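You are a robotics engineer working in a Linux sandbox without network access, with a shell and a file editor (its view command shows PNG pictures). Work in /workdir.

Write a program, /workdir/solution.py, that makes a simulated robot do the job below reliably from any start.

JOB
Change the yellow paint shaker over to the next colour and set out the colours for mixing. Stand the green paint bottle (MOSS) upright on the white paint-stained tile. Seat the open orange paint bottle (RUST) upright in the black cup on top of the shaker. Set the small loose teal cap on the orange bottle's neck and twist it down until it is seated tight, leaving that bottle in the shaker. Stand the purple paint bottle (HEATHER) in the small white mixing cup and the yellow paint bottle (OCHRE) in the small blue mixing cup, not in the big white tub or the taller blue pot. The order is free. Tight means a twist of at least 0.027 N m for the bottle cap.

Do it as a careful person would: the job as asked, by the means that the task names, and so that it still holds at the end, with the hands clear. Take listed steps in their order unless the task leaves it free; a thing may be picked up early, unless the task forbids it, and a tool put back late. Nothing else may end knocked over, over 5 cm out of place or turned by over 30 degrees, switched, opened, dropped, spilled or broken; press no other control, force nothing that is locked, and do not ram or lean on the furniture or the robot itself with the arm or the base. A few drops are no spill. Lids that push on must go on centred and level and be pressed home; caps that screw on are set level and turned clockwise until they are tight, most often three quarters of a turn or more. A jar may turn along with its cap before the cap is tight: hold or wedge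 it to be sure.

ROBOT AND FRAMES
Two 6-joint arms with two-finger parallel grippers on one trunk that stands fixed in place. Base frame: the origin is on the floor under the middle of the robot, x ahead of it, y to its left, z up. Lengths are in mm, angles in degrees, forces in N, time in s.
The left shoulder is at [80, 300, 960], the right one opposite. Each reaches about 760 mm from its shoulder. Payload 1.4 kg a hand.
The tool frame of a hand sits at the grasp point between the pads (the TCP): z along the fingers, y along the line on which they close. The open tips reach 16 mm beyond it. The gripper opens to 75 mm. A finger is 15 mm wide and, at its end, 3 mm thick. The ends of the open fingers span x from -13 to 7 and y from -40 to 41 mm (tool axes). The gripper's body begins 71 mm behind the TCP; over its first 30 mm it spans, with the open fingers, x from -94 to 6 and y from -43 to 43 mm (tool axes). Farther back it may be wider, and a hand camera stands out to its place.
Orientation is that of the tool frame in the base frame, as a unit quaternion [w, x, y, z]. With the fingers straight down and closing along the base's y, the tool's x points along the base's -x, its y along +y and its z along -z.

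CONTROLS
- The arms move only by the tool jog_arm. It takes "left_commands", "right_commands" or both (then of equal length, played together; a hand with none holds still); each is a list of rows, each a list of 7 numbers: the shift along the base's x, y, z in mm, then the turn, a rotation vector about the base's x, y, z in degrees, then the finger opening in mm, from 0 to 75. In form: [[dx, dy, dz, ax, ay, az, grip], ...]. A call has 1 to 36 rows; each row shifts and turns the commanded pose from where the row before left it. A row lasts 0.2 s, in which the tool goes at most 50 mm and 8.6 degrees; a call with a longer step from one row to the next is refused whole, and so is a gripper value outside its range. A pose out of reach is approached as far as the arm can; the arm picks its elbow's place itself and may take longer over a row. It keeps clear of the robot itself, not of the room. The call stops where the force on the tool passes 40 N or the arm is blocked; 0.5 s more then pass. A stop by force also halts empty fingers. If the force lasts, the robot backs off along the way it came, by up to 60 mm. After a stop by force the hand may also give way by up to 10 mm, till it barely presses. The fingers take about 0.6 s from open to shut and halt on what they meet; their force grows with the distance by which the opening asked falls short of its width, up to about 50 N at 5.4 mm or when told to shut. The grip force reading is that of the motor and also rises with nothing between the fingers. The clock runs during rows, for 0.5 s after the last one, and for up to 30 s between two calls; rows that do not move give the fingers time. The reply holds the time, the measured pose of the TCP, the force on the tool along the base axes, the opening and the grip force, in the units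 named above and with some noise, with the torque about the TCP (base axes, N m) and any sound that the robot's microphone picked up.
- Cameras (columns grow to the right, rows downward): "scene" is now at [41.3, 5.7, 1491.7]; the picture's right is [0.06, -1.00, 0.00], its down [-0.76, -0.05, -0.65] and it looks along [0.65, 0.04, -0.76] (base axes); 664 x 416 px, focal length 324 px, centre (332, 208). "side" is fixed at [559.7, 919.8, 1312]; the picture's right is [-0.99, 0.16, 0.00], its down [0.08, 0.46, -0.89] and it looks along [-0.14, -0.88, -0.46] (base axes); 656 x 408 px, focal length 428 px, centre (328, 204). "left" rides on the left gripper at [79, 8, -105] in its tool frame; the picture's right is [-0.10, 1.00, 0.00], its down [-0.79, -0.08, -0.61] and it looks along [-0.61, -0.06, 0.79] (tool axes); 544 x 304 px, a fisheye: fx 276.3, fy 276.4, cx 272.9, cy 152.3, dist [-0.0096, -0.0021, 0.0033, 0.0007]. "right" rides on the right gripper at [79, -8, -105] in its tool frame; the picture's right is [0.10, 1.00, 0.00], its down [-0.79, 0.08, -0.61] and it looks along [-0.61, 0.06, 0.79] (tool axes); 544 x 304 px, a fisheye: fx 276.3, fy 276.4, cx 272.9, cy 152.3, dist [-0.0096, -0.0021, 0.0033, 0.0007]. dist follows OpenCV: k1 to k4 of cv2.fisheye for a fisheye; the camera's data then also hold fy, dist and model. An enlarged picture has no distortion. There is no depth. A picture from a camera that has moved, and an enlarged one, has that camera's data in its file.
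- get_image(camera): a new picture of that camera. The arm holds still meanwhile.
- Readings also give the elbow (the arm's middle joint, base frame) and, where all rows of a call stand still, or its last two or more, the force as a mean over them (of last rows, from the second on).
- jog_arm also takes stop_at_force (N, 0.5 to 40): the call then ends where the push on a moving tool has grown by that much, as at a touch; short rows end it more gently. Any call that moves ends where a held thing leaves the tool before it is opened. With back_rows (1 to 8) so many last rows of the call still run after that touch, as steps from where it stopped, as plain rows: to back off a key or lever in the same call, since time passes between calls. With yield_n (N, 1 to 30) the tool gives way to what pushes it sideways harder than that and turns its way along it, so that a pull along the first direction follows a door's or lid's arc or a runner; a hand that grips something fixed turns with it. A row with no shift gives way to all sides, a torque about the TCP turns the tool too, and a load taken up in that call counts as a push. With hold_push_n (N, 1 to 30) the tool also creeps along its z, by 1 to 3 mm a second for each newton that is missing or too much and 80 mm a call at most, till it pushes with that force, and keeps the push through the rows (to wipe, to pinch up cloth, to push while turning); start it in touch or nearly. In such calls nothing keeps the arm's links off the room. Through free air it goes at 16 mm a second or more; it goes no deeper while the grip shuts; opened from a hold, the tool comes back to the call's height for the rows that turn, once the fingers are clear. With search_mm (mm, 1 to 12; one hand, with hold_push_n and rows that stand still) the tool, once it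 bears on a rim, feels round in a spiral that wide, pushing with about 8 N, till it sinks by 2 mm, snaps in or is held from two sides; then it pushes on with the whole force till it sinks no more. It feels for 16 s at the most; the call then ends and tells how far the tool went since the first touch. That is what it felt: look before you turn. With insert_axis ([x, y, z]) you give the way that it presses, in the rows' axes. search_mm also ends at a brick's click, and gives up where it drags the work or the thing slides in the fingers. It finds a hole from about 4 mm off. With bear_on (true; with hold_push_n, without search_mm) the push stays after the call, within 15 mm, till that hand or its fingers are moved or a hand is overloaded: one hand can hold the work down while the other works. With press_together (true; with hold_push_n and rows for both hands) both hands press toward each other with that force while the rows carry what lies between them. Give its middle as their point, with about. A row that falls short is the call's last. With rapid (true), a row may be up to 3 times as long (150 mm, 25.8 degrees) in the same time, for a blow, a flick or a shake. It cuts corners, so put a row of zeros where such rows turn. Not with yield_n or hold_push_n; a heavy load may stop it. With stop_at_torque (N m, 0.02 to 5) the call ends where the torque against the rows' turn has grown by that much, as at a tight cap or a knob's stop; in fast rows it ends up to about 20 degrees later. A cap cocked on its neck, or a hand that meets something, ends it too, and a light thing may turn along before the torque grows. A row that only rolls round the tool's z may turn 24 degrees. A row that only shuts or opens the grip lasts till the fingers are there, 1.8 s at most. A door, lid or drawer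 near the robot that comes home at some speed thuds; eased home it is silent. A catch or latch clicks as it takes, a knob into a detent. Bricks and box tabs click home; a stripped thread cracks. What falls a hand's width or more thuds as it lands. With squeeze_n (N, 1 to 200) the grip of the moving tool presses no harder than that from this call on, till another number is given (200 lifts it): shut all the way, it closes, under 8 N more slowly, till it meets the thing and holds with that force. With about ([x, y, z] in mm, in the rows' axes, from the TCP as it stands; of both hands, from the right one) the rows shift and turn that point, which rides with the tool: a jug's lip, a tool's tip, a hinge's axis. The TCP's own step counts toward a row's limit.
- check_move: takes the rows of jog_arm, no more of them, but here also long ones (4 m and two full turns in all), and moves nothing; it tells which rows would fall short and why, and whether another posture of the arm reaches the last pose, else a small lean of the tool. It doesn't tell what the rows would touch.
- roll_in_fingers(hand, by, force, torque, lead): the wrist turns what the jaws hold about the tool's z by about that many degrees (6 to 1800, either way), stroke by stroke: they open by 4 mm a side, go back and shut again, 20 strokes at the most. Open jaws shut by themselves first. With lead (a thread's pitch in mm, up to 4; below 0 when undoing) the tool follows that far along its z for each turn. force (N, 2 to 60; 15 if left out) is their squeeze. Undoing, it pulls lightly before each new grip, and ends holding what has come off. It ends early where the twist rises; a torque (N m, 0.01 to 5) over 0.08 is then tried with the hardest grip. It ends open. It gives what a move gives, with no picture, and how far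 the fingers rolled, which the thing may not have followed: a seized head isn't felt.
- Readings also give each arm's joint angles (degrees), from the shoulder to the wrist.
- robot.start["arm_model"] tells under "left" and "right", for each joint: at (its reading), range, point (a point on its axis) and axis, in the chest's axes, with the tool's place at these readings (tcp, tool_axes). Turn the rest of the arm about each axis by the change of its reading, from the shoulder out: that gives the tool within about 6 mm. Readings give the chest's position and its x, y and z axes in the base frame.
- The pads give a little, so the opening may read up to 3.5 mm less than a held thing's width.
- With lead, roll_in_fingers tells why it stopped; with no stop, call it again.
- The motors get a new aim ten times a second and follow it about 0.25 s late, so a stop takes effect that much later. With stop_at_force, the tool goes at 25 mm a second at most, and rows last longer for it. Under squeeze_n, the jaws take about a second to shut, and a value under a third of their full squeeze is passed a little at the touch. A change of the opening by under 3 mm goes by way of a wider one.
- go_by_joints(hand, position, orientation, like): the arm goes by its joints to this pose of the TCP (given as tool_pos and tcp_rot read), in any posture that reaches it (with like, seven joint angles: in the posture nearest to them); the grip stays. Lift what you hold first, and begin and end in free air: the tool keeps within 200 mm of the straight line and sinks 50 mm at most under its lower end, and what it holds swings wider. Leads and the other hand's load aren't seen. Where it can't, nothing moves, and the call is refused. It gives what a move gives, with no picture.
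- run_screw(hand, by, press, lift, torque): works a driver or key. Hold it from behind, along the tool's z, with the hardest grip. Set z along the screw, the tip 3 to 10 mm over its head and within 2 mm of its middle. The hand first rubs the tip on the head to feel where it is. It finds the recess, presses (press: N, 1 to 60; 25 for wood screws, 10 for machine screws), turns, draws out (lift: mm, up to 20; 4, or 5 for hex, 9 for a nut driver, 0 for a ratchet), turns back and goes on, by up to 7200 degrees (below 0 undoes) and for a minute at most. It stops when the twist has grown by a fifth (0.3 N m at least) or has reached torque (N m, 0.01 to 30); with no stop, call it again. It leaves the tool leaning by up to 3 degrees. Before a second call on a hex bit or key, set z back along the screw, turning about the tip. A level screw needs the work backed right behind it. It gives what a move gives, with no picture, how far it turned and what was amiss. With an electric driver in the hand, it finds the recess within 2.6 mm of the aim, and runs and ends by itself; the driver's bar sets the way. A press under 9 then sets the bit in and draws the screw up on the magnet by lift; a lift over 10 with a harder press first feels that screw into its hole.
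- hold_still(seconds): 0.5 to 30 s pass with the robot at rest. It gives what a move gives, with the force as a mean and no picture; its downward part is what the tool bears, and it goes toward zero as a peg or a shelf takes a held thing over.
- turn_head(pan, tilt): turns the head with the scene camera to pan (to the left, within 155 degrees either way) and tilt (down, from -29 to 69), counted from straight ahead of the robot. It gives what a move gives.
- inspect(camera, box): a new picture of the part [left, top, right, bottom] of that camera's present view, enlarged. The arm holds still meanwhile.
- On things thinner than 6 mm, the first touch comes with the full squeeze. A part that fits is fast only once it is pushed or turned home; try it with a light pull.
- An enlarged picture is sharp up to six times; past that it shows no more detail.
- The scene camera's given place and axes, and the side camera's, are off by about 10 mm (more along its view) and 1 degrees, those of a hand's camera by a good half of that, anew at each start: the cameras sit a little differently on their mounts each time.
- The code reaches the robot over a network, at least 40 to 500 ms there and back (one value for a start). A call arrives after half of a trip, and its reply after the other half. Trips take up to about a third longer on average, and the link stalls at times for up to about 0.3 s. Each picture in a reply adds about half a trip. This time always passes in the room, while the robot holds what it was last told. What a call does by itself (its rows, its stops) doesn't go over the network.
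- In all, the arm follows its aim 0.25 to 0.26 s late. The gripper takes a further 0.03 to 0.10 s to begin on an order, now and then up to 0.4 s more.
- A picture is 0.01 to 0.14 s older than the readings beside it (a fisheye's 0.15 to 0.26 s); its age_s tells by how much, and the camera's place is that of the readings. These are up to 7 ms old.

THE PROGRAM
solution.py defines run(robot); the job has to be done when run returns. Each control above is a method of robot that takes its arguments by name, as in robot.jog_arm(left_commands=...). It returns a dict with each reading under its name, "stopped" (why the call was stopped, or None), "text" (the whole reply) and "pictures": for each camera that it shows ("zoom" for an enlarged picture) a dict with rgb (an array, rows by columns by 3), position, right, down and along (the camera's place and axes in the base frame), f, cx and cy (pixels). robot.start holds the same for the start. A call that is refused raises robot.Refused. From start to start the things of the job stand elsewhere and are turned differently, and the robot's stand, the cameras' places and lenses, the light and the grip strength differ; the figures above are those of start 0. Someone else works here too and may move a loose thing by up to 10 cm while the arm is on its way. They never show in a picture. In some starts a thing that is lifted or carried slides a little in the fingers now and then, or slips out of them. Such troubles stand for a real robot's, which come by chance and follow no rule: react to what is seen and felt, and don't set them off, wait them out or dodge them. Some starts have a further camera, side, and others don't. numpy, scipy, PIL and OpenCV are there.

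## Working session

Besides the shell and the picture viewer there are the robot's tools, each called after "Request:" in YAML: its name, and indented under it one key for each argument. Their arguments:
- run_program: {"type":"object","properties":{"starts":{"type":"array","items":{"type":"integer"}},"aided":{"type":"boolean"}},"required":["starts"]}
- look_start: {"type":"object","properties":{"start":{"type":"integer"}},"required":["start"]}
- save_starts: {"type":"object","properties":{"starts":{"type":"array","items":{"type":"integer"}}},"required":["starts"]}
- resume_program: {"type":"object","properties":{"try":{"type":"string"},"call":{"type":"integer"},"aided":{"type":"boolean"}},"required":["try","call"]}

Start 0 reads:
time_s: 0.0
left_tool_pos: [306.3, 299.9, 1033.0]
left_tcp_rot: [0.002, 0.005, 1.0, 0.003]
left_force: [-0.4, -0.4, -0.3]
left_ft_torque: [0.0, -0.01, 0.02]
left_finger_gap: 75.0
left_grasp_force: 0.1
left_joint angles: [0.3, 4.8, 0.0, 87.4, 87.5, 90.3, -0.3]
left_elbow: [102.2, 299.9, 1222.9]
right_tool_pos: [284.1, -172.7, 1032.7]
right_tcp_rot: [0.0, -0.002, 1.0, 0.004]
right_force: [0.0, 0.4, -0.1]
right_ft_torque: [0.02, -0.03, 0.03]
right_finger_gap: 75.0
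right_grasp_force: 0.1
right_joint angles: [25.1, 6.3, 0.0, 85.9, 87.6, 89.5, 24.9]
right_elbow: [104.1, -279.1, 1222.1]
chest position: [-0.0, -0.1, 960.0]
chest axes: [[1.0, -0.0002, 0.0], [0.0002, 1.0, 0.0], [0.0, 0.0, 1.0]]
head pan, tilt: [3.7, 49.3]
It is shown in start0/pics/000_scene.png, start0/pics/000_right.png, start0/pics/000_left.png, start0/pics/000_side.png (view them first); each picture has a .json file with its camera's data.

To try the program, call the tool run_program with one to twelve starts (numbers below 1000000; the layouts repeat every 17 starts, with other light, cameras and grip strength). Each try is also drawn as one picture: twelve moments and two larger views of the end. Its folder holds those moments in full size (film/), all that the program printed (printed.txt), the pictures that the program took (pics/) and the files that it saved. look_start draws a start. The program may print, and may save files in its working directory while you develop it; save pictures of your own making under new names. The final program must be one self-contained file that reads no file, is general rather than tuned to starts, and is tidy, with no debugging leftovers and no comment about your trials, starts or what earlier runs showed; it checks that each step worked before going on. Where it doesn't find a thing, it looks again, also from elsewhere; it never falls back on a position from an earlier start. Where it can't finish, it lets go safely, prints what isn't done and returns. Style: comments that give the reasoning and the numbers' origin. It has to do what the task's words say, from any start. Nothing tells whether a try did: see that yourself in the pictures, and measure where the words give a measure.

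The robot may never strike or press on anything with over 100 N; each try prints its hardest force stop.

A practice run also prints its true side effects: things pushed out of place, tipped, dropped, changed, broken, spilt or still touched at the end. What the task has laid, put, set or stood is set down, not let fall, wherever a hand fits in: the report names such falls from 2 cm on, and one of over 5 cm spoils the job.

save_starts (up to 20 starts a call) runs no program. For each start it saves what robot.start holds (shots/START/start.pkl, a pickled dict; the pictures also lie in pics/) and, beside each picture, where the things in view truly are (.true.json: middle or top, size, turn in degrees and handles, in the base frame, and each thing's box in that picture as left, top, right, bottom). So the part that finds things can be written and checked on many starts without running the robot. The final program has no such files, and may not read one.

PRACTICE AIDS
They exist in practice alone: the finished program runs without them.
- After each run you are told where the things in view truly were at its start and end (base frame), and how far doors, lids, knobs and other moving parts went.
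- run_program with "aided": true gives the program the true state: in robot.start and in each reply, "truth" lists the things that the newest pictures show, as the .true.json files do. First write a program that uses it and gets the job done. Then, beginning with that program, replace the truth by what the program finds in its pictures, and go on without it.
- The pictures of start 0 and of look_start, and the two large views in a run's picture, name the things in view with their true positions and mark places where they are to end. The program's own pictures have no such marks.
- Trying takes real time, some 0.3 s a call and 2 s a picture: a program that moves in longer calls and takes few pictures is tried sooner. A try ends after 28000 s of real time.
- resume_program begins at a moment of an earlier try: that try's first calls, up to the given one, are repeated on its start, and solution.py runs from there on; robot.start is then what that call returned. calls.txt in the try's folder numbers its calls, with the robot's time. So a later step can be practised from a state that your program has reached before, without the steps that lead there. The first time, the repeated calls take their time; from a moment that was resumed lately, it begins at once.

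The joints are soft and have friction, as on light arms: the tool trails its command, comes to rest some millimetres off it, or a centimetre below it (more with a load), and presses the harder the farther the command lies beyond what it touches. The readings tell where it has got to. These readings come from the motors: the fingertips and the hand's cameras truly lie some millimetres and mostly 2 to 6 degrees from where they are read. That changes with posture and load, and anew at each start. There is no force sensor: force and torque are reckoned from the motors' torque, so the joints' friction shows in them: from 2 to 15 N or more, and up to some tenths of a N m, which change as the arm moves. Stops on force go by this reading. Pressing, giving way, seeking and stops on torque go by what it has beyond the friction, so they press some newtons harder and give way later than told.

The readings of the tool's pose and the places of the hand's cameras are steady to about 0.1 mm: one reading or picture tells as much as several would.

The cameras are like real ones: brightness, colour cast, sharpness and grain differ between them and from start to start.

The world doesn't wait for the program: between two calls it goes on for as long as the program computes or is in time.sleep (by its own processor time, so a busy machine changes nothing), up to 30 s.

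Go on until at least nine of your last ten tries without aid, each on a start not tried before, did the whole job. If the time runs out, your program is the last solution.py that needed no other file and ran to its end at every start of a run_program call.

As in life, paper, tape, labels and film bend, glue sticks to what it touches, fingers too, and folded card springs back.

```bash
cd /workdir; ls -laR . | head -50; cat start0/pics/*.json; nproc; python3 -V
```

```text
.:
total 16
drwxr-xr-x  4 agent agent 4096 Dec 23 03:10 .
drwxr-xr-x 22 root  root  4096 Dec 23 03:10 ..
drwxr-xr-x  2 agent agent 4096 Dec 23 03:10 pics
drwxr-xr-x  3 agent agent 4096 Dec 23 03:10 start0

./pics:
total 8
drwxr-xr-x 2 agent agent 4096 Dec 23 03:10 .
drwxr-xr-x 4 agent agent 4096 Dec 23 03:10 ..

./start0:
total 12
drwxr-xr-x 3 agent agent 4096 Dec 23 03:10 .
drwxr-xr-x 4 agent agent 4096 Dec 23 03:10 ..
drwxr-xr-x 2 agent agent 4096 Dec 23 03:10 pics

./start0/pics:
total 1412
drwxr-xr-x 2 agent agent   4096 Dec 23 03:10 .
drwxr-xr-x 3 agent agent   4096 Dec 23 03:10 ..
-rw-r--r-- 1 agent agent    274 Jan  1  1970 000_left.json
-rw-r--r-- 1 agent agent 274004 Jan  1  1970 000_left.png
-rw-r--r-- 1 agent agent    273 Jan  1  1970 000_right.json
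-rw-r--r-- 1 agent agent 254956 Jan  1  1970 000_right.png
-rw-r--r-- 1 agent agent    192 Jan  1  1970 000_scene.json
-rw-r--r-- 1 agent agent 453903 Jan  1  1970 000_scene.png
-rw-r--r-- 1 agent agent    196 Jan  1  1970 000_side.json
-rw-r--r-- 1 agent agent 433577 Jan  1  1970 000_side.png
{"position": [226.3, 308.3, 1137.9], "right": [0.1079, 0.9941, 0.0077], "down": [0.7837, -0.0898, 0.6146], "along": [0.6117, -0.0603, -0.7888], "f": 276.3, "cx": 272.9, "cy": 152.3, "fy": 276.4, "dist": [-0.0096, -0.0021, 0.0033, 0.0007], "model": "fisheye", "age_s": 0.159}{"position": [204.2, -181.9, 1138.0], "right": [-0.101, 0.9948, 0.0106], "down": [0.7869, 0.0734, 0.6127], "along": [0.6087, 0.0702, -0.7902], "f": 276.3, "cx": 272.9, "cy": 152.3, "fy": 276.4, "dist": [-0.0096, -0.0021, 0.0033, 0.0007], "model": "fisheye", "age_s": 0.214}{"position": [41.3, 5.7, 1491.7], "right": [0.0643, -0.9979, 0.0], "down": [-0.7563, -0.0487, -0.6524], "along": [0.6511, 0.042, -0.7579], "f": 323.9, "cx": 332.0, "cy": 208.0, "age_s": 0.101}{"position": [559.7, 919.8, 1312.0], "right": [-0.9866, 0.1629, 0.0], "down": [0.0751, 0.4552, -0.8872], "along": [-0.1445, -0.8754, -0.4614], "f": 428.1, "cx": 328.0, "cy": 204.0, "age_s": 0.121}2
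Python 3.13.15
```

View /workdir/start0/pics/000_scene.png

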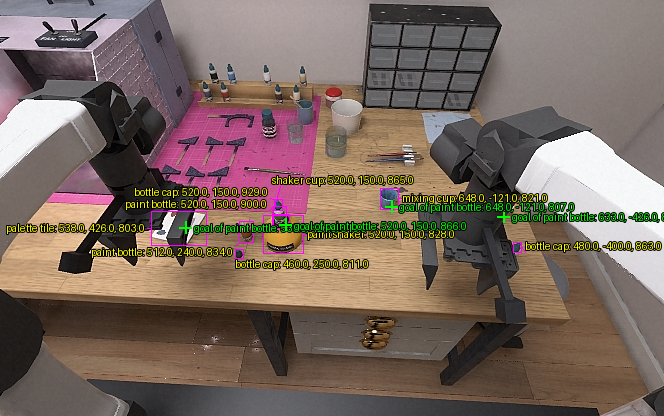

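View /workdir/start0/pics/000_right.png

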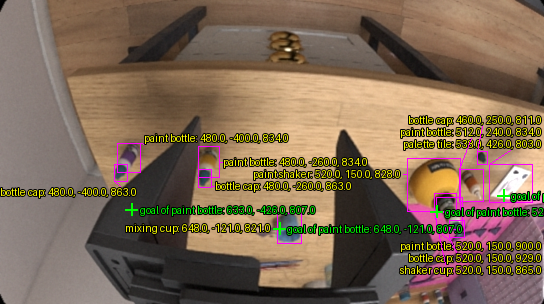

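View /workdir/start0/pics/000_left.png

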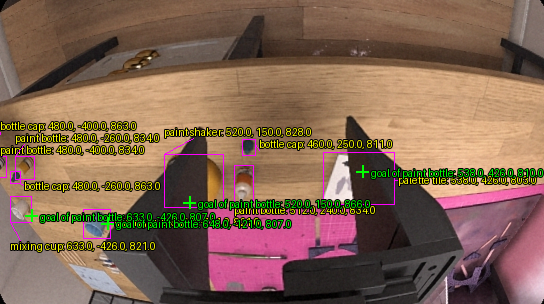

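View /workdir/start0/pics/000_side.png

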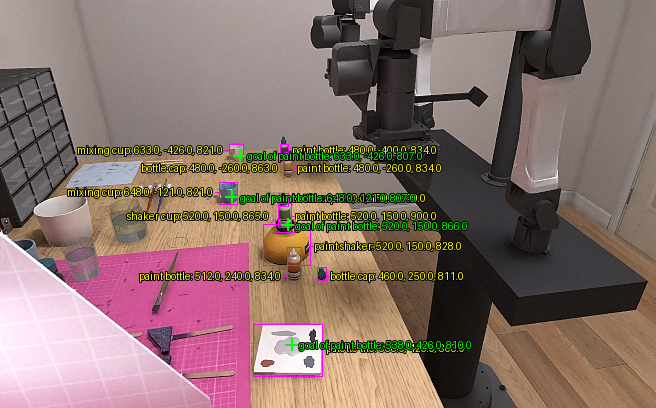

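Request:
save_starts:
  starts: [0,1,2,3,4,5,6,7,8,9,10,11,12,13,14,15,16,17,18,19]

```text
shots/0: start.pkl, pics/000_scene.true.json, pics/000_right.true.json, pics/000_left.true.json, pics/000_side.true.json
shots/1: start.pkl, pics/000_scene.true.json, pics/000_right.true.json, pics/000_left.true.json, pics/000_side.true.json
shots/2: start.pkl, pics/000_scene.true.json, pics/000_right.true.json, pics/000_left.true.json, pics/000_side.true.json
shots/3: start.pkl, pics/000_scene.true.json, pics/000_right.true.json, pics/000_left.true.json, pics/000_side.true.json
shots/4: start.pkl, pics/000_scene.true.json, pics/000_right.true.json, pics/000_left.true.json, pics/000_side.true.json
shots/5: start.pkl, pics/000_scene.true.json, pics/000_right.true.json, pics/000_left.true.json, pics/000_side.true.json
shots/6: start.pkl, pics/000_scene.true.json, pics/000_right.true.json, pics/000_left.true.json, pics/000_side.true.json
shots/7: start.pkl, pics/000_scene.true.json, pics/000_right.true.json, pics/000_left.true.json, pics/000_side.true.json
shots/8: start.pkl, pics/000_scene.true.json, pics/000_right.true.json, pics/000_left.true.json, pics/000_side.true.json
shots/9: start.pkl, pics/000_scene.true.json, pics/000_right.true.json, pics/000_left.true.json, pics/000_side.true.json
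shots/10: start.pkl, pics/000_scene.true.json, pics/000_right.true.json, pics/000_left.true.json, pics/000_side.true.json
shots/11: start.pkl, pics/000_scene.true.json, pics/000_right.true.json, pics/000_left.true.json, pics/000_side.true.json
shots/12: start.pkl, pics/000_scene.true.json, pics/000_right.true.json, pics/000_left.true.json, pics/000_side.true.json
shots/13: start.pkl, pics/000_scene.true.json, pics/000_right.true.json, pics/000_left.true.json, pics/000_side.true.json
shots/14: start.pkl, pics/000_scene.true.json, pics/000_right.true.json, pics/000_left.true.json, pics/000_side.true.json
shots/15: start.pkl, pics/000_scene.true.json, pics/000_right.true.json, pics/000_left.true.json, pics/000_side.true.json
shots/16: start.pkl, pics/000_scene.true.json, pics/000_right.true.json, pics/000_left.true.json, pics/000_side.true.json
shots/17: start.pkl, pics/000_scene.true.json, pics/000_right.true.json, pics/000_left.true.json, pics/000_side.true.json
shots/18: start.pkl, pics/000_scene.true.json, pics/000_right.true.json, pics/000_left.true.json, pics/000_side.true.json
shots/19: start.pkl, pics/000_scene.true.json, pics/000_right.true.json, pics/000_left.true.json, pics/000_side.true.json
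```

```bash
cd /workdir; ls shots/0 shots/0/pics; cat shots/0/pics/000_side.true.json; python3 -c "
import pickle
d=pickle.load(open('shots/0/start.pkl','rb'))
for k,v in d.items():
    if k=='pictures':
        for c,p in v.items(): print(c,{a:(b if a!='rgb' else b.shape) for a,b in p.items()})
    else: print(k,v)
"; pip list 2>/dev/null; free -g; which gcc g++
```

```text
shots/0:
pics
start.pkl

shots/0/pics:
000_left.json
000_left.png
000_left.true.json
000_right.json
000_right.png
000_right.true.json
000_scene.json
000_scene.png
000_scene.true.json
000_side.json
000_side.png
000_side.true.json
{"time_s": 0.0, "things": [{"name": "paint bottle", "centre": [520.0, 150.0, 900.0], "size": [25.0, 25.0, 69.0], "yaw": -90.0, "tilt": 0, "foot_top_z": [866.0, 935.0], "box": [278, 203, 291, 227]}, {"name": "palette tile", "centre": [538.0, 426.0, 803.0], "size": [100.0, 100.0, 7.0], "yaw": -11.0, "tilt": 0, "foot_top_z": [800.0, 807.0], "box": [253, 324, 322, 376]}, {"name": "paint bottle", "centre": [512.0, 240.0, 834.0], "size": [25.0, 25.0, 69.0], "yaw": -106.0, "tilt": 0, "foot_top_z": [800.0, 869.0], "box": [287, 247, 301, 281]}, {"name": "paint shaker cup", "top": [520.0, 150.0, 866.0], "size": [30.0, 30.0], "yaw": -90.0}, {"name": "paint bottle", "centre": [480.0, -400.0, 834.0], "size": [25.0, 25.0, 69.0], "yaw": -90.0, "tilt": 0, "foot_top_z": [800.0, 869.0], "box": [280, 144, 288, 160]}, {"name": "mixing cup", "centre": [633.0, -426.0, 821.0], "size": [48.0, 47.0, 42.0], "yaw": 66.0, "tilt": 0, "foot_top_z": [800.0, 842.0], "box": [229, 144, 243, 161]}, {"name": "paint bottle", "centre": [480.0, -260.0, 834.0], "size": [25.0, 25.0, 69.0], "yaw": -90.0, "tilt": 0, "foot_top_z": [800.0, 869.0], "box": [283, 159, 293, 177]}, {"name": "mixing cup", "centre": [648.0,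 -121.0, 821.0], "size": [48.0, 47.0, 42.0], "yaw": 20.0, "tilt": 0, "foot_top_z": [800.0, 842.0], "box": [219, 182, 237, 204]}, {"name": "bottle cap", "centre": [480.0, -260.0, 863.0], "size": [18.0, 18.0, 22.0], "yaw": -90.0, "tilt": 0, "foot_top_z": [851.0, 874.0], "box": [284, 152, 290, 160]}, {"name": "bottle cap", "centre": [460.0, 250.0, 811.0], "size": [18.0, 18.0, 22.0], "yaw": -90.0, "tilt": 0, "foot_top_z": [800.0, 822.0], "box": [317, 267, 326, 280]}, {"name": "bottle cap", "centre": [520.0, 150.0, 929.0], "size": [18.0, 18.0, 22.0], "yaw": -90.0, "tilt": 0, "foot_top_z": [917.0, 940.0], "box": [279, 193, 288, 206]}, {"name": "shaker cup", "centre": [520.0, 150.0, 865.0], "moves": "slides", "axis": [0.0, 0.0, -1.0], "now": -0.0, "shut_open": [0.0, 4.0], "box": [275, 219, 295, 232]}, {"name": "paint shaker", "centre": [520.0, 150.0, 828.0], "size": [100.0, 100.0, 56.0], "yaw": -90.0, "tilt": 0, "foot_top_z": [800.0, 856.0], "box": [263, 224, 310, 265]}, {"name": "bottle cap", "centre": [480.0, -400.0, 863.0], "size": [18.0, 18.0, 22.0], "yaw": -90.0, "tilt": 0, "foot_top_z": [851.0, 874.0]}]}stopped None
text time_s: 0.0
left_tool_pos: [306.3, 299.9, 1033.0]
left_tcp_rot: [0.002, 0.005, 1.0, 0.003]
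left_force: [-0.4, -0.4, -0.3]
left_ft_torque: [0.0, -0.01, 0.02]
left_finger_gap: 75.0
left_grasp_force: 0.1
left_joint angles: [0.3, 4.8, 0.0, 87.4, 87.5, 90.3, -0.3]
left_elbow: [102.2, 299.9, 1222.9]
right_tool_pos: [284.1, -172.7, 1032.7]
right_tcp_rot: [0.0, -0.002, 1.0, 0.004]
right_force: [0.0, 0.4, -0.1]
right_ft_torque: [0.02, -0.03, 0.03]
right_finger_gap: 75.0
right_grasp_force: 0.1
right_joint angles: [25.1, 6.3, 0.0, 85.9, 87.6, 89.5, 24.9]
right_elbow: [104.1, -279.1, 1222.1]
chest position: [-0.0, -0.1, 960.0]
chest axes: [[1.0, -0.0002, 0.0], [0.0002, 1.0, 0.0], [0.0, 0.0, 1.0]]
head pan, tilt: [3.7, 49.3]
time_s 0.0
left_tool_pos [306.3, 299.9, 1033.0]
left_tcp_rot [0.002, 0.005, 1.0, 0.003]
left_force [-0.4, -0.4, -0.3]
left_ft_torque [0.0, -0.01, 0.02]
left_finger_gap 75.0
left_grasp_force 0.1
left_joint angles [0.3, 4.8, 0.0, 87.4, 87.5, 90.3, -0.3]
left_elbow [102.2, 299.9, 1222.9]
right_tool_pos [284.1, -172.7, 1032.7]
right_tcp_rot [0.0, -0.002, 1.0, 0.004]
right_force [0.0, 0.4, -0.1]
right_ft_torque [0.02, -0.03, 0.03]
right_finger_gap 75.0
right_grasp_force 0.1
right_joint angles [25.1, 6.3, 0.0, 85.9, 87.6, 89.5, 24.9]
right_elbow [104.1, -279.1, 1222.1]
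chest position [-0.0, -0.1, 960.0]
chest axes [[1.0, -0.0002, 0.0], [0.0002, 1.0, 0.0], [0.0, 0.0, 1.0]]
head pan, tilt [3.7, 49.3]
scene {'position': array([  41.3,    5.7, 1491.7]), 'right': array([ 0.0643, -0.9979,  0.    ]), 'down': array([-0.7563, -0.0487, -0.6524]), 'along': array([ 0.6511,  0.042 , -0.7579]), 'f': 323.9, 'cx': 332.0, 'cy': 208.0, 'age_s': 0.101, 'rgb': (416, 664, 3)}
right {'position': array([ 204.2, -181.9, 1138. ]), 'right': array([-0.101 ,  0.9948,  0.0106]), 'down': array([0.7869, 0.0734, 0.6127]), 'along': array([ 0.6087,  0.0702, -0.7902]), 'f': 276.3, 'cx': 272.9, 'cy': 152.3, 'fy': 276.4, 'dist': array([-0.0096, -0.0021,  0.0033,  0.0007]), 'model': 'fisheye', 'age_s': 0.214, 'rgb': (304, 544, 3)}
left {'position': array([ 226.3,  308.3, 1137.9]), 'right': array([0.1079, 0.9941, 0.0077]), 'down': array([ 0.7837, -0.0898,  0.6146]), 'along': array([ 0.6117, -0.0603, -0.7888]), 'f': 276.3, 'cx': 272.9, 'cy': 152.3, 'fy': 276.4, 'dist': array([-0.0096, -0.0021,  0.0033,  0.0007]), 'model': 'fisheye', 'age_s': 0.159, 'rgb': (304, 544, 3)}
side {'position': array([ 559.7,  919.8, 1312. ]), 'right': array([-0.9866,  0.1629,  0.    ]), 'down': array([ 0.0751,  0.4552, -0.8872]), 'along': array([-0.1445, -0.8754, -0.4614]), 'f': 428.1, 'cx': 328.0, 'cy': 204.0, 'age_s': 0.121, 'rgb': (408, 656, 3)}
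arm_model {'left': {'at': [0.26, 4.84, 0.0, 87.44, 87.49, 90.34, -0.34], 'range': [[-148.0, 173.0], [-88.0, 118.0], [0.0, 0.0], [2.0, 175.0], [-88.0, 88.0], [2.0, 178.0], [-118.0, 118.0]], 'point': [[60.0, 300.0, -40.9], [80.0, 299.9, 0.0], [80.0, 299.9, 0.0], [102.3, 299.8, 263.1], [349.5, 298.6, 313.3], [389.3, 298.5, 239.4], [349.9, 298.9, 204.0]], 'axis': [[0.0, 0.0, -1.0], [0.0046, 1.0, 0.0], [0.0, 0.0, 0.0], [0.0046, 1.0, 0.0], [0.0046, 1.0, 0.0], [1.0, -0.0046, 0.0041], [-0.0041, -0.0058, 1.0]], 'slides': [False, False, False, False, False, False, False], 'tcp': [306.5, 300.1, 72.8], 'tool_axes': [[-0.9999, 0.0106, -0.004], [0.0105, 0.9999, 0.0059], [0.0041, 0.0058, -1.0]]}, 'right': {'at': [25.13, 6.27, 0.0, 85.9, 87.62, 89.5, 24.94], 'range': [[-148.0, 173.0], [-88.0, 118.0], [0.0, 0.0], [2.0, 175.0], [-88.0, 88.0], [2.0, 178.0], [-118.0, 118.0]], 'point': [[60.0, -300.0, -40.9], [78.1, -291.5, 0.0], [78.1, -291.5, 0.0], [104.2, -279.2, 262.4], [327.9, -174.3, 313.1], [363.9, -157.4, 239.2], [328.2, -173.9, 203.8]], 'axis': [[0.0, 0.0, 1.0], [-0.4247, 0.9053, 0.0], [0.0, 0.0, 0.0], [-0.4247, 0.9053, 0.0], [-0.4247, 0.9053, 0.0], [-0.9053, -0.4247, -0.0036], [-0.0005, 0.0094, -1.0]], 'slides': [False, False, False, False, False, False, False], 'tcp': [284.1, -172.8, 72.8], 'tool_axes': [[-1.0, -0.0034, 0.0004], [-0.0034, 1.0, 0.0094], [-0.0005, 0.0094, -1.0]]}}
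               total        used        free      shared  buff/cache   available
Mem:               3           0           3           0           0           3
Swap:              0           0           0which: no gcc in (/usr/local/sbin:/usr/local/bin:/usr/sbin:/usr/bin:/sbin:/bin)
which: no g++ in (/usr/local/sbin:/usr/local/bin:/usr/sbin:/usr/bin:/sbin:/bin)
```

```bash
cd /workdir; python3 -c "
import cv2,scipy,numpy,PIL
print(cv2.__version__,scipy.__version__,numpy.__version__,PIL.__version__)
import pkgutil
print([m.name for m in pkgutil.iter_modules() if 'site-packages' in str(m.module_finder)])
"
cat > truth.py <<'E'
import json,glob,pickle
def truth(s):
    T={}
    for f in glob.glob(f'shots/{s}/pics/*.true.json'):
        for t in json.load(open(f))['things']:
            T[(t['name'],tuple(t.get('centre',t.get('top'))))]=t
    return list(T.values())
if __name__=='__main__':
  for s in range(20):
    d=pickle.load(open(f'shots/{s}/start.pkl','rb'))
    print(s,d['left_tool_pos'],d['right_tool_pos'],d['head pan, tilt'],d['chest position'],d['chest axes'][0], list(d['pictures']))
    for t in sorted(truth(s),key=lambda t:t['name']):
        if t['name']=='bottle cap' and t['centre'][2]>830: continue
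        if t['name'] in('shaker cup','paint shaker cup'): continue
        print('    ',t['name'],t.get('centre',t.get('top')),t.get('size'),t.get('yaw'))
E
python3 truth.py
```

```text
4.12.0 1.16.1 2.3.5 12.3.0
['OpenGL', 'PIL', 'absl', 'etils', 'fsspec', 'glfw', 'importlib_resources', 'mujoco', 'numpy', 'scipy', 'typing_extensions', 'zipp']
0 [306.3, 299.9, 1033.0] [284.1, -172.7, 1032.7] [3.7, 49.3] [-0.0, -0.1, 960.0] [1.0, -0.0002, 0.0] ['scene', 'right', 'left', 'side']
     bottle cap [460.0, 250.0, 811.0] [18.0, 18.0, 22.0] -90.0
     mixing cup [633.0, -426.0, 821.0] [48.0, 47.0, 42.0] 66.0
     mixing cup [648.0, -121.0, 821.0] [48.0, 47.0, 42.0] 20.0
     paint bottle [520.0, 150.0, 900.0] [25.0, 25.0, 69.0] -90.0
     paint bottle [512.0, 240.0, 834.0] [25.0, 25.0, 69.0] -106.0
     paint bottle [480.0, -400.0, 834.0] [25.0, 25.0, 69.0] -90.0
     paint bottle [480.0, -260.0, 834.0] [25.0, 25.0, 69.0] -90.0
     paint shaker [520.0, 150.0, 828.0] [100.0, 100.0, 56.0] -90.0
     palette tile [538.0, 426.0, 803.0] [100.0, 100.0, 7.0] -11.0
1 [259.7, 471.0, 1031.7] [396.1, -302.8, 884.4] [4.2, 61.9] [-0.0, -0.1, 960.0] [1.0, 0.0, 0.0] ['scene', 'right', 'left', 'side']
     bottle cap [460.0, 250.0, 811.0] [18.0, 18.0, 22.0] -90.0
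     mixing cup [563.0, -339.0, 821.0] [48.0, 47.0, 42.0] 23.0
     mixing cup [517.0, -118.0, 821.0] [48.0, 47.0, 42.0] 35.0
     paint bottle [520.0, 150.0, 900.0] [25.0, 25.0, 69.0] -90.0
     paint bottle [539.0, 321.0, 834.0] [25.0, 25.0, 69.0] -29.0
     paint bottle [480.0, -400.0, 834.0] [25.0, 25.0, 69.0] -90.0
     paint bottle [480.0, -260.0, 834.0] [25.0, 25.0, 69.0] -90.0
     palette tile [436.0, 447.0, 803.0] [100.0, 100.0, 7.0] 161.0
2 [306.6, 298.0, 1031.4] [248.4, -110.4, 1032.7] [3.7, 44.8] [-0.1, 0.1, 959.9] [1.0, -0.0002, 0.0] ['scene', 'right', 'left', 'side']
     bottle cap [460.0, 250.0, 811.0] [18.0, 18.0, 22.0] -90.0
     mixing cup [525.0, -458.0, 821.0] [48.0, 47.0, 42.0] 7.0
     mixing cup [567.0, -119.0, 821.0] [48.0, 47.0, 42.0] 49.0
     paint bottle [520.0, 150.0, 900.0] [25.0, 25.0, 69.0] -90.0
     paint bottle [497.0, 242.0, 834.0] [25.0, 25.0, 69.0] 173.0
     paint bottle [480.0, -400.0, 834.0] [25.0, 25.0, 69.0] -90.0
     paint bottle [480.0, -260.0, 834.0] [25.0, 25.0, 69.0] -90.0
     paint shaker [520.0, 150.0, 828.0] [100.0, 100.0, 56.0] -90.0
     palette tile [506.0, 383.0, 803.0] [100.0, 100.0, 7.0] 147.0
3 [398.0, 298.3, 884.4] [394.1, -300.1, 884.5] [-1.0, 46.5] [0.0, -0.1, 960.0] [1.0, 0.0, 0.0] ['scene', 'right', 'left', 'side']
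     bottle cap [460.0, 250.0, 811.0] [18.0, 18.0, 22.0] -90.0
     left-hand brick wing wall [695.0, 376.0, 806.0] [56.0, 136.0, 9.0] -87.0
     mixing cup [581.0, -397.0, 821.0] [48.0, 47.0, 42.0] -69.0
     mixing cup [720.0, -229.0, 821.0] [48.0, 47.0, 42.0] -42.0
     paint bottle [520.0, 150.0, 900.0] [25.0, 25.0, 69.0] -90.0
     paint bottle [555.0, 286.0, 834.0] [25.0, 25.0, 69.0] 98.0
     paint bottle [480.0, -400.0, 834.0] [25.0, 25.0, 69.0] -90.0
     paint bottle [480.0, -260.0, 834.0] [25.0, 25.0, 69.0] -90.0
     paint shaker [520.0, 150.0, 828.0] [100.0, 100.0, 56.0] -90.0
     palette tile [479.0, 389.0, 803.0] [100.0, 100.0, 7.0] -90.0
     right-hand brick wing wall [690.0, 446.0, 806.0] [56.0, 136.0, 9.0] -93.0
4 [250.0, 480.9, 1031.2] [398.4, -300.6, 884.3] [15.3, 46.1] [-0.0, -0.0, 960.0] [1.0, 0.0, 0.0] ['scene', 'right', 'left', 'side']
     bottle cap [460.0, 300.0, 811.0] [18.0, 18.0, 22.0] -90.0
     mixing cup [596.0, -343.0, 821.0] [48.0, 47.0, 42.0] -58.0
     mixing cup [471.0, -88.0, 821.0] [48.0, 47.0, 42.0] 97.0
     paint bottle [520.0, 200.0, 900.0] [25.0, 25.0, 69.0] -90.0
     paint bottle [552.0, 292.0, 834.0] [25.0, 25.0, 69.0] 168.0
     paint bottle [480.0, -350.0, 834.0] [25.0, 25.0, 69.0] -90.0
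     paint bottle [480.0, -210.0, 834.0] [25.0, 25.0, 69.0] -90.0
     paint shaker [520.0, 200.0, 828.0] [100.0, 100.0, 56.0] -90.0
     palette tile [506.0, 527.0, 803.0] [100.0, 100.0, 7.0] -151.0
5 [251.7, 472.7, 1030.1] [396.8, -302.8, 884.4] [5.6, 63.3] [0.1, -0.1, 959.9] [1.0, 0.0, 0.0] ['scene', 'right', 'left', 'side']
     bottle cap [460.0, 300.0, 811.0] [18.0, 18.0, 22.0] -90.0
     mixing cup [701.0, -294.0, 821.0] [48.0, 47.0, 42.0] -134.0
     mixing cup [607.0, -288.0, 821.0] [48.0, 47.0, 42.0] 36.0
     paint bottle [520.0, 200.0, 900.0] [25.0, 25.0, 69.0] -90.0
     paint bottle [582.0, 313.0, 834.0] [25.0, 25.0, 69.0] -118.0
     paint bottle [480.0, -350.0, 834.0] [25.0, 25.0, 69.0] -90.0
     paint bottle [480.0, -210.0, 834.0] [25.0, 25.0, 69.0] -90.0
     paint shaker [520.0, 200.0, 828.0] [100.0, 100.0, 56.0] -90.0
     palette tile [531.0, 476.0, 803.0] [100.0, 100.0, 7.0] -162.0
6 [306.2, 299.9, 1033.6] [240.9, -133.5, 1035.8] [0.2, 53.2] [0.1, 0.0, 960.0] [1.0, -0.0002, 0.0] ['scene', 'right', 'left', 'side']
     bottle cap [460.0, 250.0, 811.0] [18.0, 18.0, 22.0] -90.0
     mixing cup [642.0, -384.0, 821.0] [48.0, 47.0, 42.0] -77.0
     mixing cup [594.0, -219.0, 821.0] [48.0, 47.0, 42.0] -31.0
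     paint bottle [520.0, 150.0, 900.0] [25.0, 25.0, 69.0] -90.0
     paint bottle [519.0, 243.0, 834.0] [25.0, 25.0, 69.0] 17.0
     paint bottle [480.0, -400.0, 834.0] [25.0, 25.0, 69.0] -90.0
     paint bottle [480.0, -260.0, 834.0] [25.0, 25.0, 69.0] -90.0
     paint shaker [520.0, 150.0, 828.0] [100.0, 100.0, 56.0] -90.0
     palette tile [408.0, 390.0, 803.0] [100.0, 100.0, 7.0] -174.0
7 [259.1, 461.5, 1031.7] [251.7, -107.9, 1032.8] [4.6, 63.2] [0.1, 0.0, 960.0] [1.0, -0.0002, 0.0] ['scene', 'right', 'left', 'side']
     bottle cap [460.0, 250.0, 811.0] [18.0, 18.0, 22.0] -90.0
     mixing cup [634.0, -442.0, 821.0] [48.0, 47.0, 42.0] 63.0
     mixing cup [571.0, -101.0, 821.0] [48.0, 47.0, 42.0] 50.0
     paint bottle [520.0, 150.0, 900.0] [25.0, 25.0, 69.0] -90.0
     paint bottle [575.0, 322.0, 834.0] [25.0, 25.0, 69.0] -138.0
     paint bottle [480.0, -400.0, 834.0] [25.0, 25.0, 69.0] -90.0
     paint bottle [480.0, -260.0, 834.0] [25.0, 25.0, 69.0] -90.0
     paint shaker [520.0, 150.0, 828.0] [100.0, 100.0, 56.0] -90.0
     palette tile [535.0, 407.0, 803.0] [100.0, 100.0, 7.0] -91.0
8 [306.0, 300.4, 1030.8] [249.9, -111.0, 1032.6] [0.6, 53.1] [-0.3, 0.0, 960.1] [1.0, -0.0002, 0.0] ['scene', 'right', 'left', 'side']
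     bottle cap [460.0, 250.0, 811.0] [18.0, 18.0, 22.0] -90.0
     mixing cup [566.0, -353.0, 821.0] [48.0, 47.0, 42.0] -3.0
     mixing cup [516.0, -194.0, 821.0] [48.0, 47.0, 42.0] -83.0
     paint bottle [520.0, 150.0, 900.0] [25.0, 25.0, 69.0] -90.0
     paint bottle [449.0, 292.0, 834.0] [25.0, 25.0, 69.0] -121.0
     paint bottle [480.0, -400.0, 834.0] [25.0, 25.0, 69.0] -90.0
     paint bottle [480.0, -260.0, 834.0] [25.0, 25.0, 69.0] -90.0
     paint shaker [520.0, 150.0, 828.0] [100.0, 100.0, 56.0] -90.0
     palette tile [438.0, 414.0, 803.0] [100.0, 100.0, 7.0] -79.0
9 [244.7, 477.7, 1029.5] [397.0, -300.3, 884.4] [15.8, 65.8] [-0.1, 0.0, 960.1] [1.0, 0.0, 0.0] ['scene', 'right', 'left', 'side']
     bottle cap [460.0, 300.0, 811.0] [18.0, 18.0, 22.0] -90.0
     mixing cup [471.0, -272.0, 821.0] [48.0, 47.0, 42.0] -163.0
     mixing cup [586.0, -45.0, 821.0] [48.0, 47.0, 42.0] 17.0
     paint bottle [520.0, 200.0, 900.0] [25.0, 25.0, 69.0] -90.0
     paint bottle [545.0, 284.0, 834.0] [25.0, 25.0, 69.0] 160.0
     paint bottle [480.0, -350.0, 834.0] [25.0, 25.0, 69.0] -90.0
     paint bottle [480.0, -210.0, 834.0] [25.0, 25.0, 69.0] -90.0
     paint shaker [520.0, 200.0, 828.0] [100.0, 100.0, 56.0] -90.0
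     palette tile [477.0, 501.0, 803.0] [100.0, 100.0, 7.0] -24.0
     top bench drawer unit drawer [643.0, -80.0, 623.0] None None
10 [263.1, 453.6, 1030.1] [292.4, -167.0, 1035.5] [6.3, 57.5] [0.0, 0.0, 960.1] [1.0, -0.0002, 0.0] ['scene', 'right', 'left', 'side']
     bottle cap [460.0, 250.0, 811.0] [18.0, 18.0, 22.0] -90.0
     mixing cup [572.0, -365.0, 821.0] [48.0, 47.0, 42.0] -1.0
     mixing cup [628.0, -267.0, 821.0] [48.0, 47.0, 42.0] -59.0
     paint bottle [520.0, 150.0, 900.0] [25.0, 25.0, 69.0] -90.0
     paint bottle [552.0, 249.0, 834.0] [25.0, 25.0, 69.0] 155.0
     paint bottle [480.0, -400.0, 834.0] [25.0, 25.0, 69.0] -90.0
     paint bottle [480.0, -260.0, 834.0] [25.0, 25.0, 69.0] -90.0
     paint shaker [520.0, 150.0, 828.0] [100.0, 100.0, 56.0] -90.0
     palette tile [492.0, 457.0, 803.0] [100.0, 100.0, 7.0] 174.0
11 [245.7, 477.3, 1029.9] [394.9, -299.8, 885.2] [10.4, 48.3] [0.1, -0.0, 959.9] [1.0, 0.0, 0.0] ['scene', 'right', 'left', 'side']
     bottle cap [460.0, 300.0, 811.0] [18.0, 18.0, 22.0] -90.0
     mixing cup [491.0, -278.0, 821.0] [48.0, 47.0, 42.0] 112.0
     mixing cup [689.0, -130.0, 821.0] [48.0, 47.0, 42.0] -59.0
     paint bottle [520.0, 200.0, 900.0] [25.0, 25.0, 69.0] -90.0
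     paint bottle [514.0, 319.0, 834.0] [25.0, 25.0, 69.0] -161.0
     paint bottle [480.0, -350.0, 834.0] [25.0, 25.0, 69.0] -90.0
     paint bottle [480.0, -210.0, 834.0] [25.0, 25.0, 69.0] -90.0
     paint shaker [520.0, 200.0, 828.0] [100.0, 100.0, 56.0] -90.0
     palette tile [483.0, 455.0, 803.0] [100.0, 100.0, 7.0] -32.0
     top bench drawer unit drawer [643.0, -80.0, 623.0] None None
12 [306.0, 302.4, 1032.7] [240.4, -127.8, 1033.5] [-3.8, 44.0] [-0.1, 0.0, 960.1] [1.0, 0.0, 0.0] ['scene', 'right', 'left', 'side']
     bottle cap [460.0, 300.0, 811.0] [18.0, 18.0, 22.0] -90.0
     mixing cup [673.0, -385.0, 821.0] [48.0, 47.0, 42.0] -107.0
     mixing cup [663.0, -184.0, 821.0] [48.0, 47.0, 42.0] 48.0
     paint bottle [520.0, 200.0, 900.0] [25.0, 25.0, 69.0] -90.0
     paint bottle [511.0, 282.0, 834.0] [25.0, 25.0, 69.0] 50.0
     paint bottle [480.0, -350.0, 834.0] [25.0, 25.0, 69.0] -90.0
     paint bottle [480.0, -210.0, 834.0] [25.0, 25.0, 69.0] -90.0
     paint shaker [520.0, 200.0, 828.0] [100.0, 100.0, 56.0] -90.0
     palette tile [501.0, 427.0, 803.0] [100.0, 100.0, 7.0] 67.0
13 [397.6, 300.4, 886.2] [398.7, -303.2, 884.9] [5.3, 52.8] [-0.1, -0.1, 960.1] [1.0, 0.0, 0.0] ['scene', 'right', 'left', 'side']
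     bottle cap [460.0, 250.0, 811.0] [18.0, 18.0, 22.0] -90.0
     left-hand brick wing wall [695.0, 376.0, 806.0] [56.0, 136.0, 9.0] -87.0
     mixing cup [630.0, -341.0, 821.0] [48.0, 47.0, 42.0] -100.0
     mixing cup [557.0, -265.0, 821.0] [48.0, 47.0, 42.0] 148.0
     paint bottle [520.0, 150.0, 900.0] [25.0, 25.0, 69.0] -90.0
     paint bottle [528.0, 284.0, 834.0] [25.0, 25.0, 69.0] -140.0
     paint bottle [480.0, -400.0, 834.0] [25.0, 25.0, 69.0] -90.0
     paint bottle [480.0, -260.0, 834.0] [25.0, 25.0, 69.0] -90.0
     paint shaker [520.0, 150.0, 828.0] [100.0, 100.0, 56.0] -90.0
     palette tile [460.0, 437.0, 803.0] [100.0, 100.0, 7.0] 108.0
     right-hand brick wing wall [690.0, 446.0, 806.0] [56.0, 136.0, 9.0] -93.0
14 [265.0, 453.4, 1030.2] [252.0, -107.0, 1032.5] [-3.9, 62.2] [-0.2, -0.0, 960.0] [1.0, -0.0002, 0.0] ['scene', 'right', 'left', 'side']
     bottle cap [460.0, 250.0, 811.0] [18.0, 18.0, 22.0] -90.0
     mixing cup [591.0, -466.0, 821.0] [48.0, 47.0, 42.0] -94.0
     mixing cup [564.0, -138.0, 821.0] [48.0, 47.0, 42.0] 95.0
     paint bottle [520.0, 150.0, 900.0] [25.0, 25.0, 69.0] -90.0
     paint bottle [569.0, 254.0, 834.0] [25.0, 25.0, 69.0] 133.0
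     paint bottle [480.0, -400.0, 834.0] [25.0, 25.0, 69.0] -90.0
     paint bottle [480.0, -260.0, 834.0] [25.0, 25.0, 69.0] -90.0
     paint shaker [520.0, 150.0, 828.0] [100.0, 100.0, 56.0] -90.0
     palette tile [517.0, 366.0, 803.0] [100.0, 100.0, 7.0] 120.0
15 [241.1, 484.3, 1032.6] [397.1, -300.9, 884.9] [12.4, 45.2] [0.0, -0.1, 960.1] [1.0, 0.0, 0.0] ['scene', 'right', 'left', 'side']
     bottle cap [410.0, 300.0, 811.0] [18.0, 18.0, 22.0] -90.0
     craft stick [810.0, -300.0, 801.0] [114.0, 10.0, 2.0] -2.0
     craft stick [814.0, -323.0, 801.0] [114.0, 10.0, 2.0] 2.0
     mixing cup [641.0, -333.0, 821.0] [48.0, 47.0, 42.0] -58.0
     mixing cup [451.0, -84.0, 821.0] [48.0, 47.0, 42.0] -11.0
     paint bottle [470.0, 200.0, 900.0] [25.0, 25.0, 69.0] -90.0
     paint bottle [527.0, 376.0, 834.0] [25.0, 25.0, 69.0] -165.0
     paint bottle [430.0, -350.0, 834.0] [25.0, 25.0, 69.0] -90.0
     paint bottle [430.0, -210.0, 834.0] [25.0, 25.0, 69.0] -90.0
     paint shaker [470.0, 200.0, 828.0] [100.0, 100.0, 56.0] -90.0
     palette tile [351.0, 414.0, 803.0] [100.0, 100.0, 7.0] -67.0
16 [250.9, 471.7, 1028.6] [246.2, -115.0, 1033.1] [16.4, 49.1] [-0.0, -0.2, 959.9] [1.0, -0.0002, 0.0] ['scene', 'right', 'left', 'side']
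     bottle cap [410.0, 300.0, 811.0] [18.0, 18.0, 22.0] -90.0
     mixing cup [503.0, -343.0, 821.0] [48.0, 47.0, 42.0] 69.0
     mixing cup [587.0, -293.0, 821.0] [48.0, 47.0, 42.0] 20.0
     paint bottle [470.0, 200.0, 900.0] [25.0, 25.0, 69.0] -90.0
     paint bottle [526.0, 318.0, 834.0] [25.0, 25.0, 69.0] 21.0
     paint bottle [430.0, -350.0, 834.0] [25.0, 25.0, 69.0] -90.0
     paint bottle [430.0, -210.0, 834.0] [25.0, 25.0, 69.0] -90.0
     paint shaker [470.0, 200.0, 828.0] [100.0, 100.0, 56.0] -90.0
     palette tile [421.0, 466.0, 803.0] [100.0, 100.0, 7.0] -148.0
17 [274.1, 447.8, 1031.7] [397.0, -300.4, 884.3] [-2.4, 44.4] [-0.0, -0.0, 960.1] [1.0, 0.0, 0.0] ['scene', 'right', 'left', 'side']
     bottle cap [460.0, 250.0, 811.0] [18.0, 18.0, 22.0] -90.0
     mixing cup [633.0, -426.0, 821.0] [48.0, 47.0, 42.0] 66.0
     mixing cup [648.0, -121.0, 821.0] [48.0, 47.0, 42.0] 20.0
     paint bottle [520.0, 150.0, 900.0] [25.0, 25.0, 69.0] -90.0
     paint bottle [512.0, 240.0, 834.0] [25.0, 25.0, 69.0] -106.0
     paint bottle [480.0, -400.0, 834.0] [25.0, 25.0, 69.0] -90.0
     paint bottle [480.0, -260.0, 834.0] [25.0, 25.0, 69.0] -90.0
     paint shaker [520.0, 150.0, 828.0] [100.0, 100.0, 56.0] -90.0
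     palette tile [538.0, 426.0, 803.0] [100.0, 100.0, 7.0] -10.0
18 [255.7, 466.2, 1030.5] [396.1, -300.2, 884.2] [9.7, 45.4] [0.2, -0.1, 960.0] [1.0, 0.0, 0.0] ['scene', 'right', 'left', 'side']
     bottle cap [460.0, 250.0, 811.0] [18.0, 18.0, 22.0] -90.0
     mixing cup [563.0, -339.0, 821.0] [48.0, 47.0, 42.0] 23.0
     mixing cup [517.0, -118.0, 821.0] [48.0, 47.0, 42.0] 35.0
     paint bottle [520.0, 150.0, 900.0] [25.0, 25.0, 69.0] -90.0
     paint bottle [539.0, 321.0, 834.0] [25.0, 25.0, 69.0] -29.0
     paint bottle [480.0, -400.0, 834.0] [25.0, 25.0, 69.0] -90.0
     paint bottle [480.0, -260.0, 834.0] [25.0, 25.0, 69.0] -90.0
     palette tile [436.0, 447.0, 803.0] [100.0, 100.0, 7.0] 161.0
19 [397.8, 299.0, 884.9] [290.2, -170.5, 1035.8] [-1.2, 43.1] [0.1, -0.0, 959.9] [1.0, -0.0002, 0.0] ['scene', 'right', 'left', 'side']
     bottle cap [460.0, 250.0, 811.0] [18.0, 18.0, 22.0] -90.0
     left-hand brick wing wall [695.0, 376.0, 806.0] [56.0, 136.0, 9.0] -87.0
     mixing cup [525.0, -458.0, 821.0] [48.0, 47.0, 42.0] 7.0
     mixing cup [567.0, -119.0, 821.0] [48.0, 47.0, 42.0] 49.0
     paint bottle [520.0, 150.0, 900.0] [25.0, 25.0, 69.0] -90.0
     paint bottle [497.0, 242.0, 834.0] [25.0, 25.0, 69.0] 173.0
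     paint bottle [480.0, -400.0, 834.0] [25.0, 25.0, 69.0] -90.0
     paint bottle [480.0, -260.0, 834.0] [25.0, 25.0, 69.0] -90.0
     paint shaker [520.0, 150.0, 828.0] [100.0, 100.0, 56.0] -90.0
     palette tile [506.0, 383.0, 803.0] [100.0, 100.0, 7.0] 147.0
     right-hand brick wing wall [690.0, 445.0, 806.0] [56.0, 136.0, 9.0] -93.0
```

```bash
cd /workdir; mkdir -p v; python3 -c "
import cv2,numpy as np
for k in range(3):
    ims=[cv2.imread(f'shots/{s}/pics/000_scene.png') for s in range(6*k,6*k+6)]
    cv2.imwrite(f'v/sc{k}.png',np.vstack([np.hstack(ims[i:i+2]) for i in (0,2,4)]))
im=cv2.imread('shots/0/pics/000_side.png'); cv2.imwrite('v/a.png',cv2.resize(im[120:400,150:400],None,fx=4,fy=4,interpolation=cv2.INTER_CUBIC))
"
```

```text
(no output)
```

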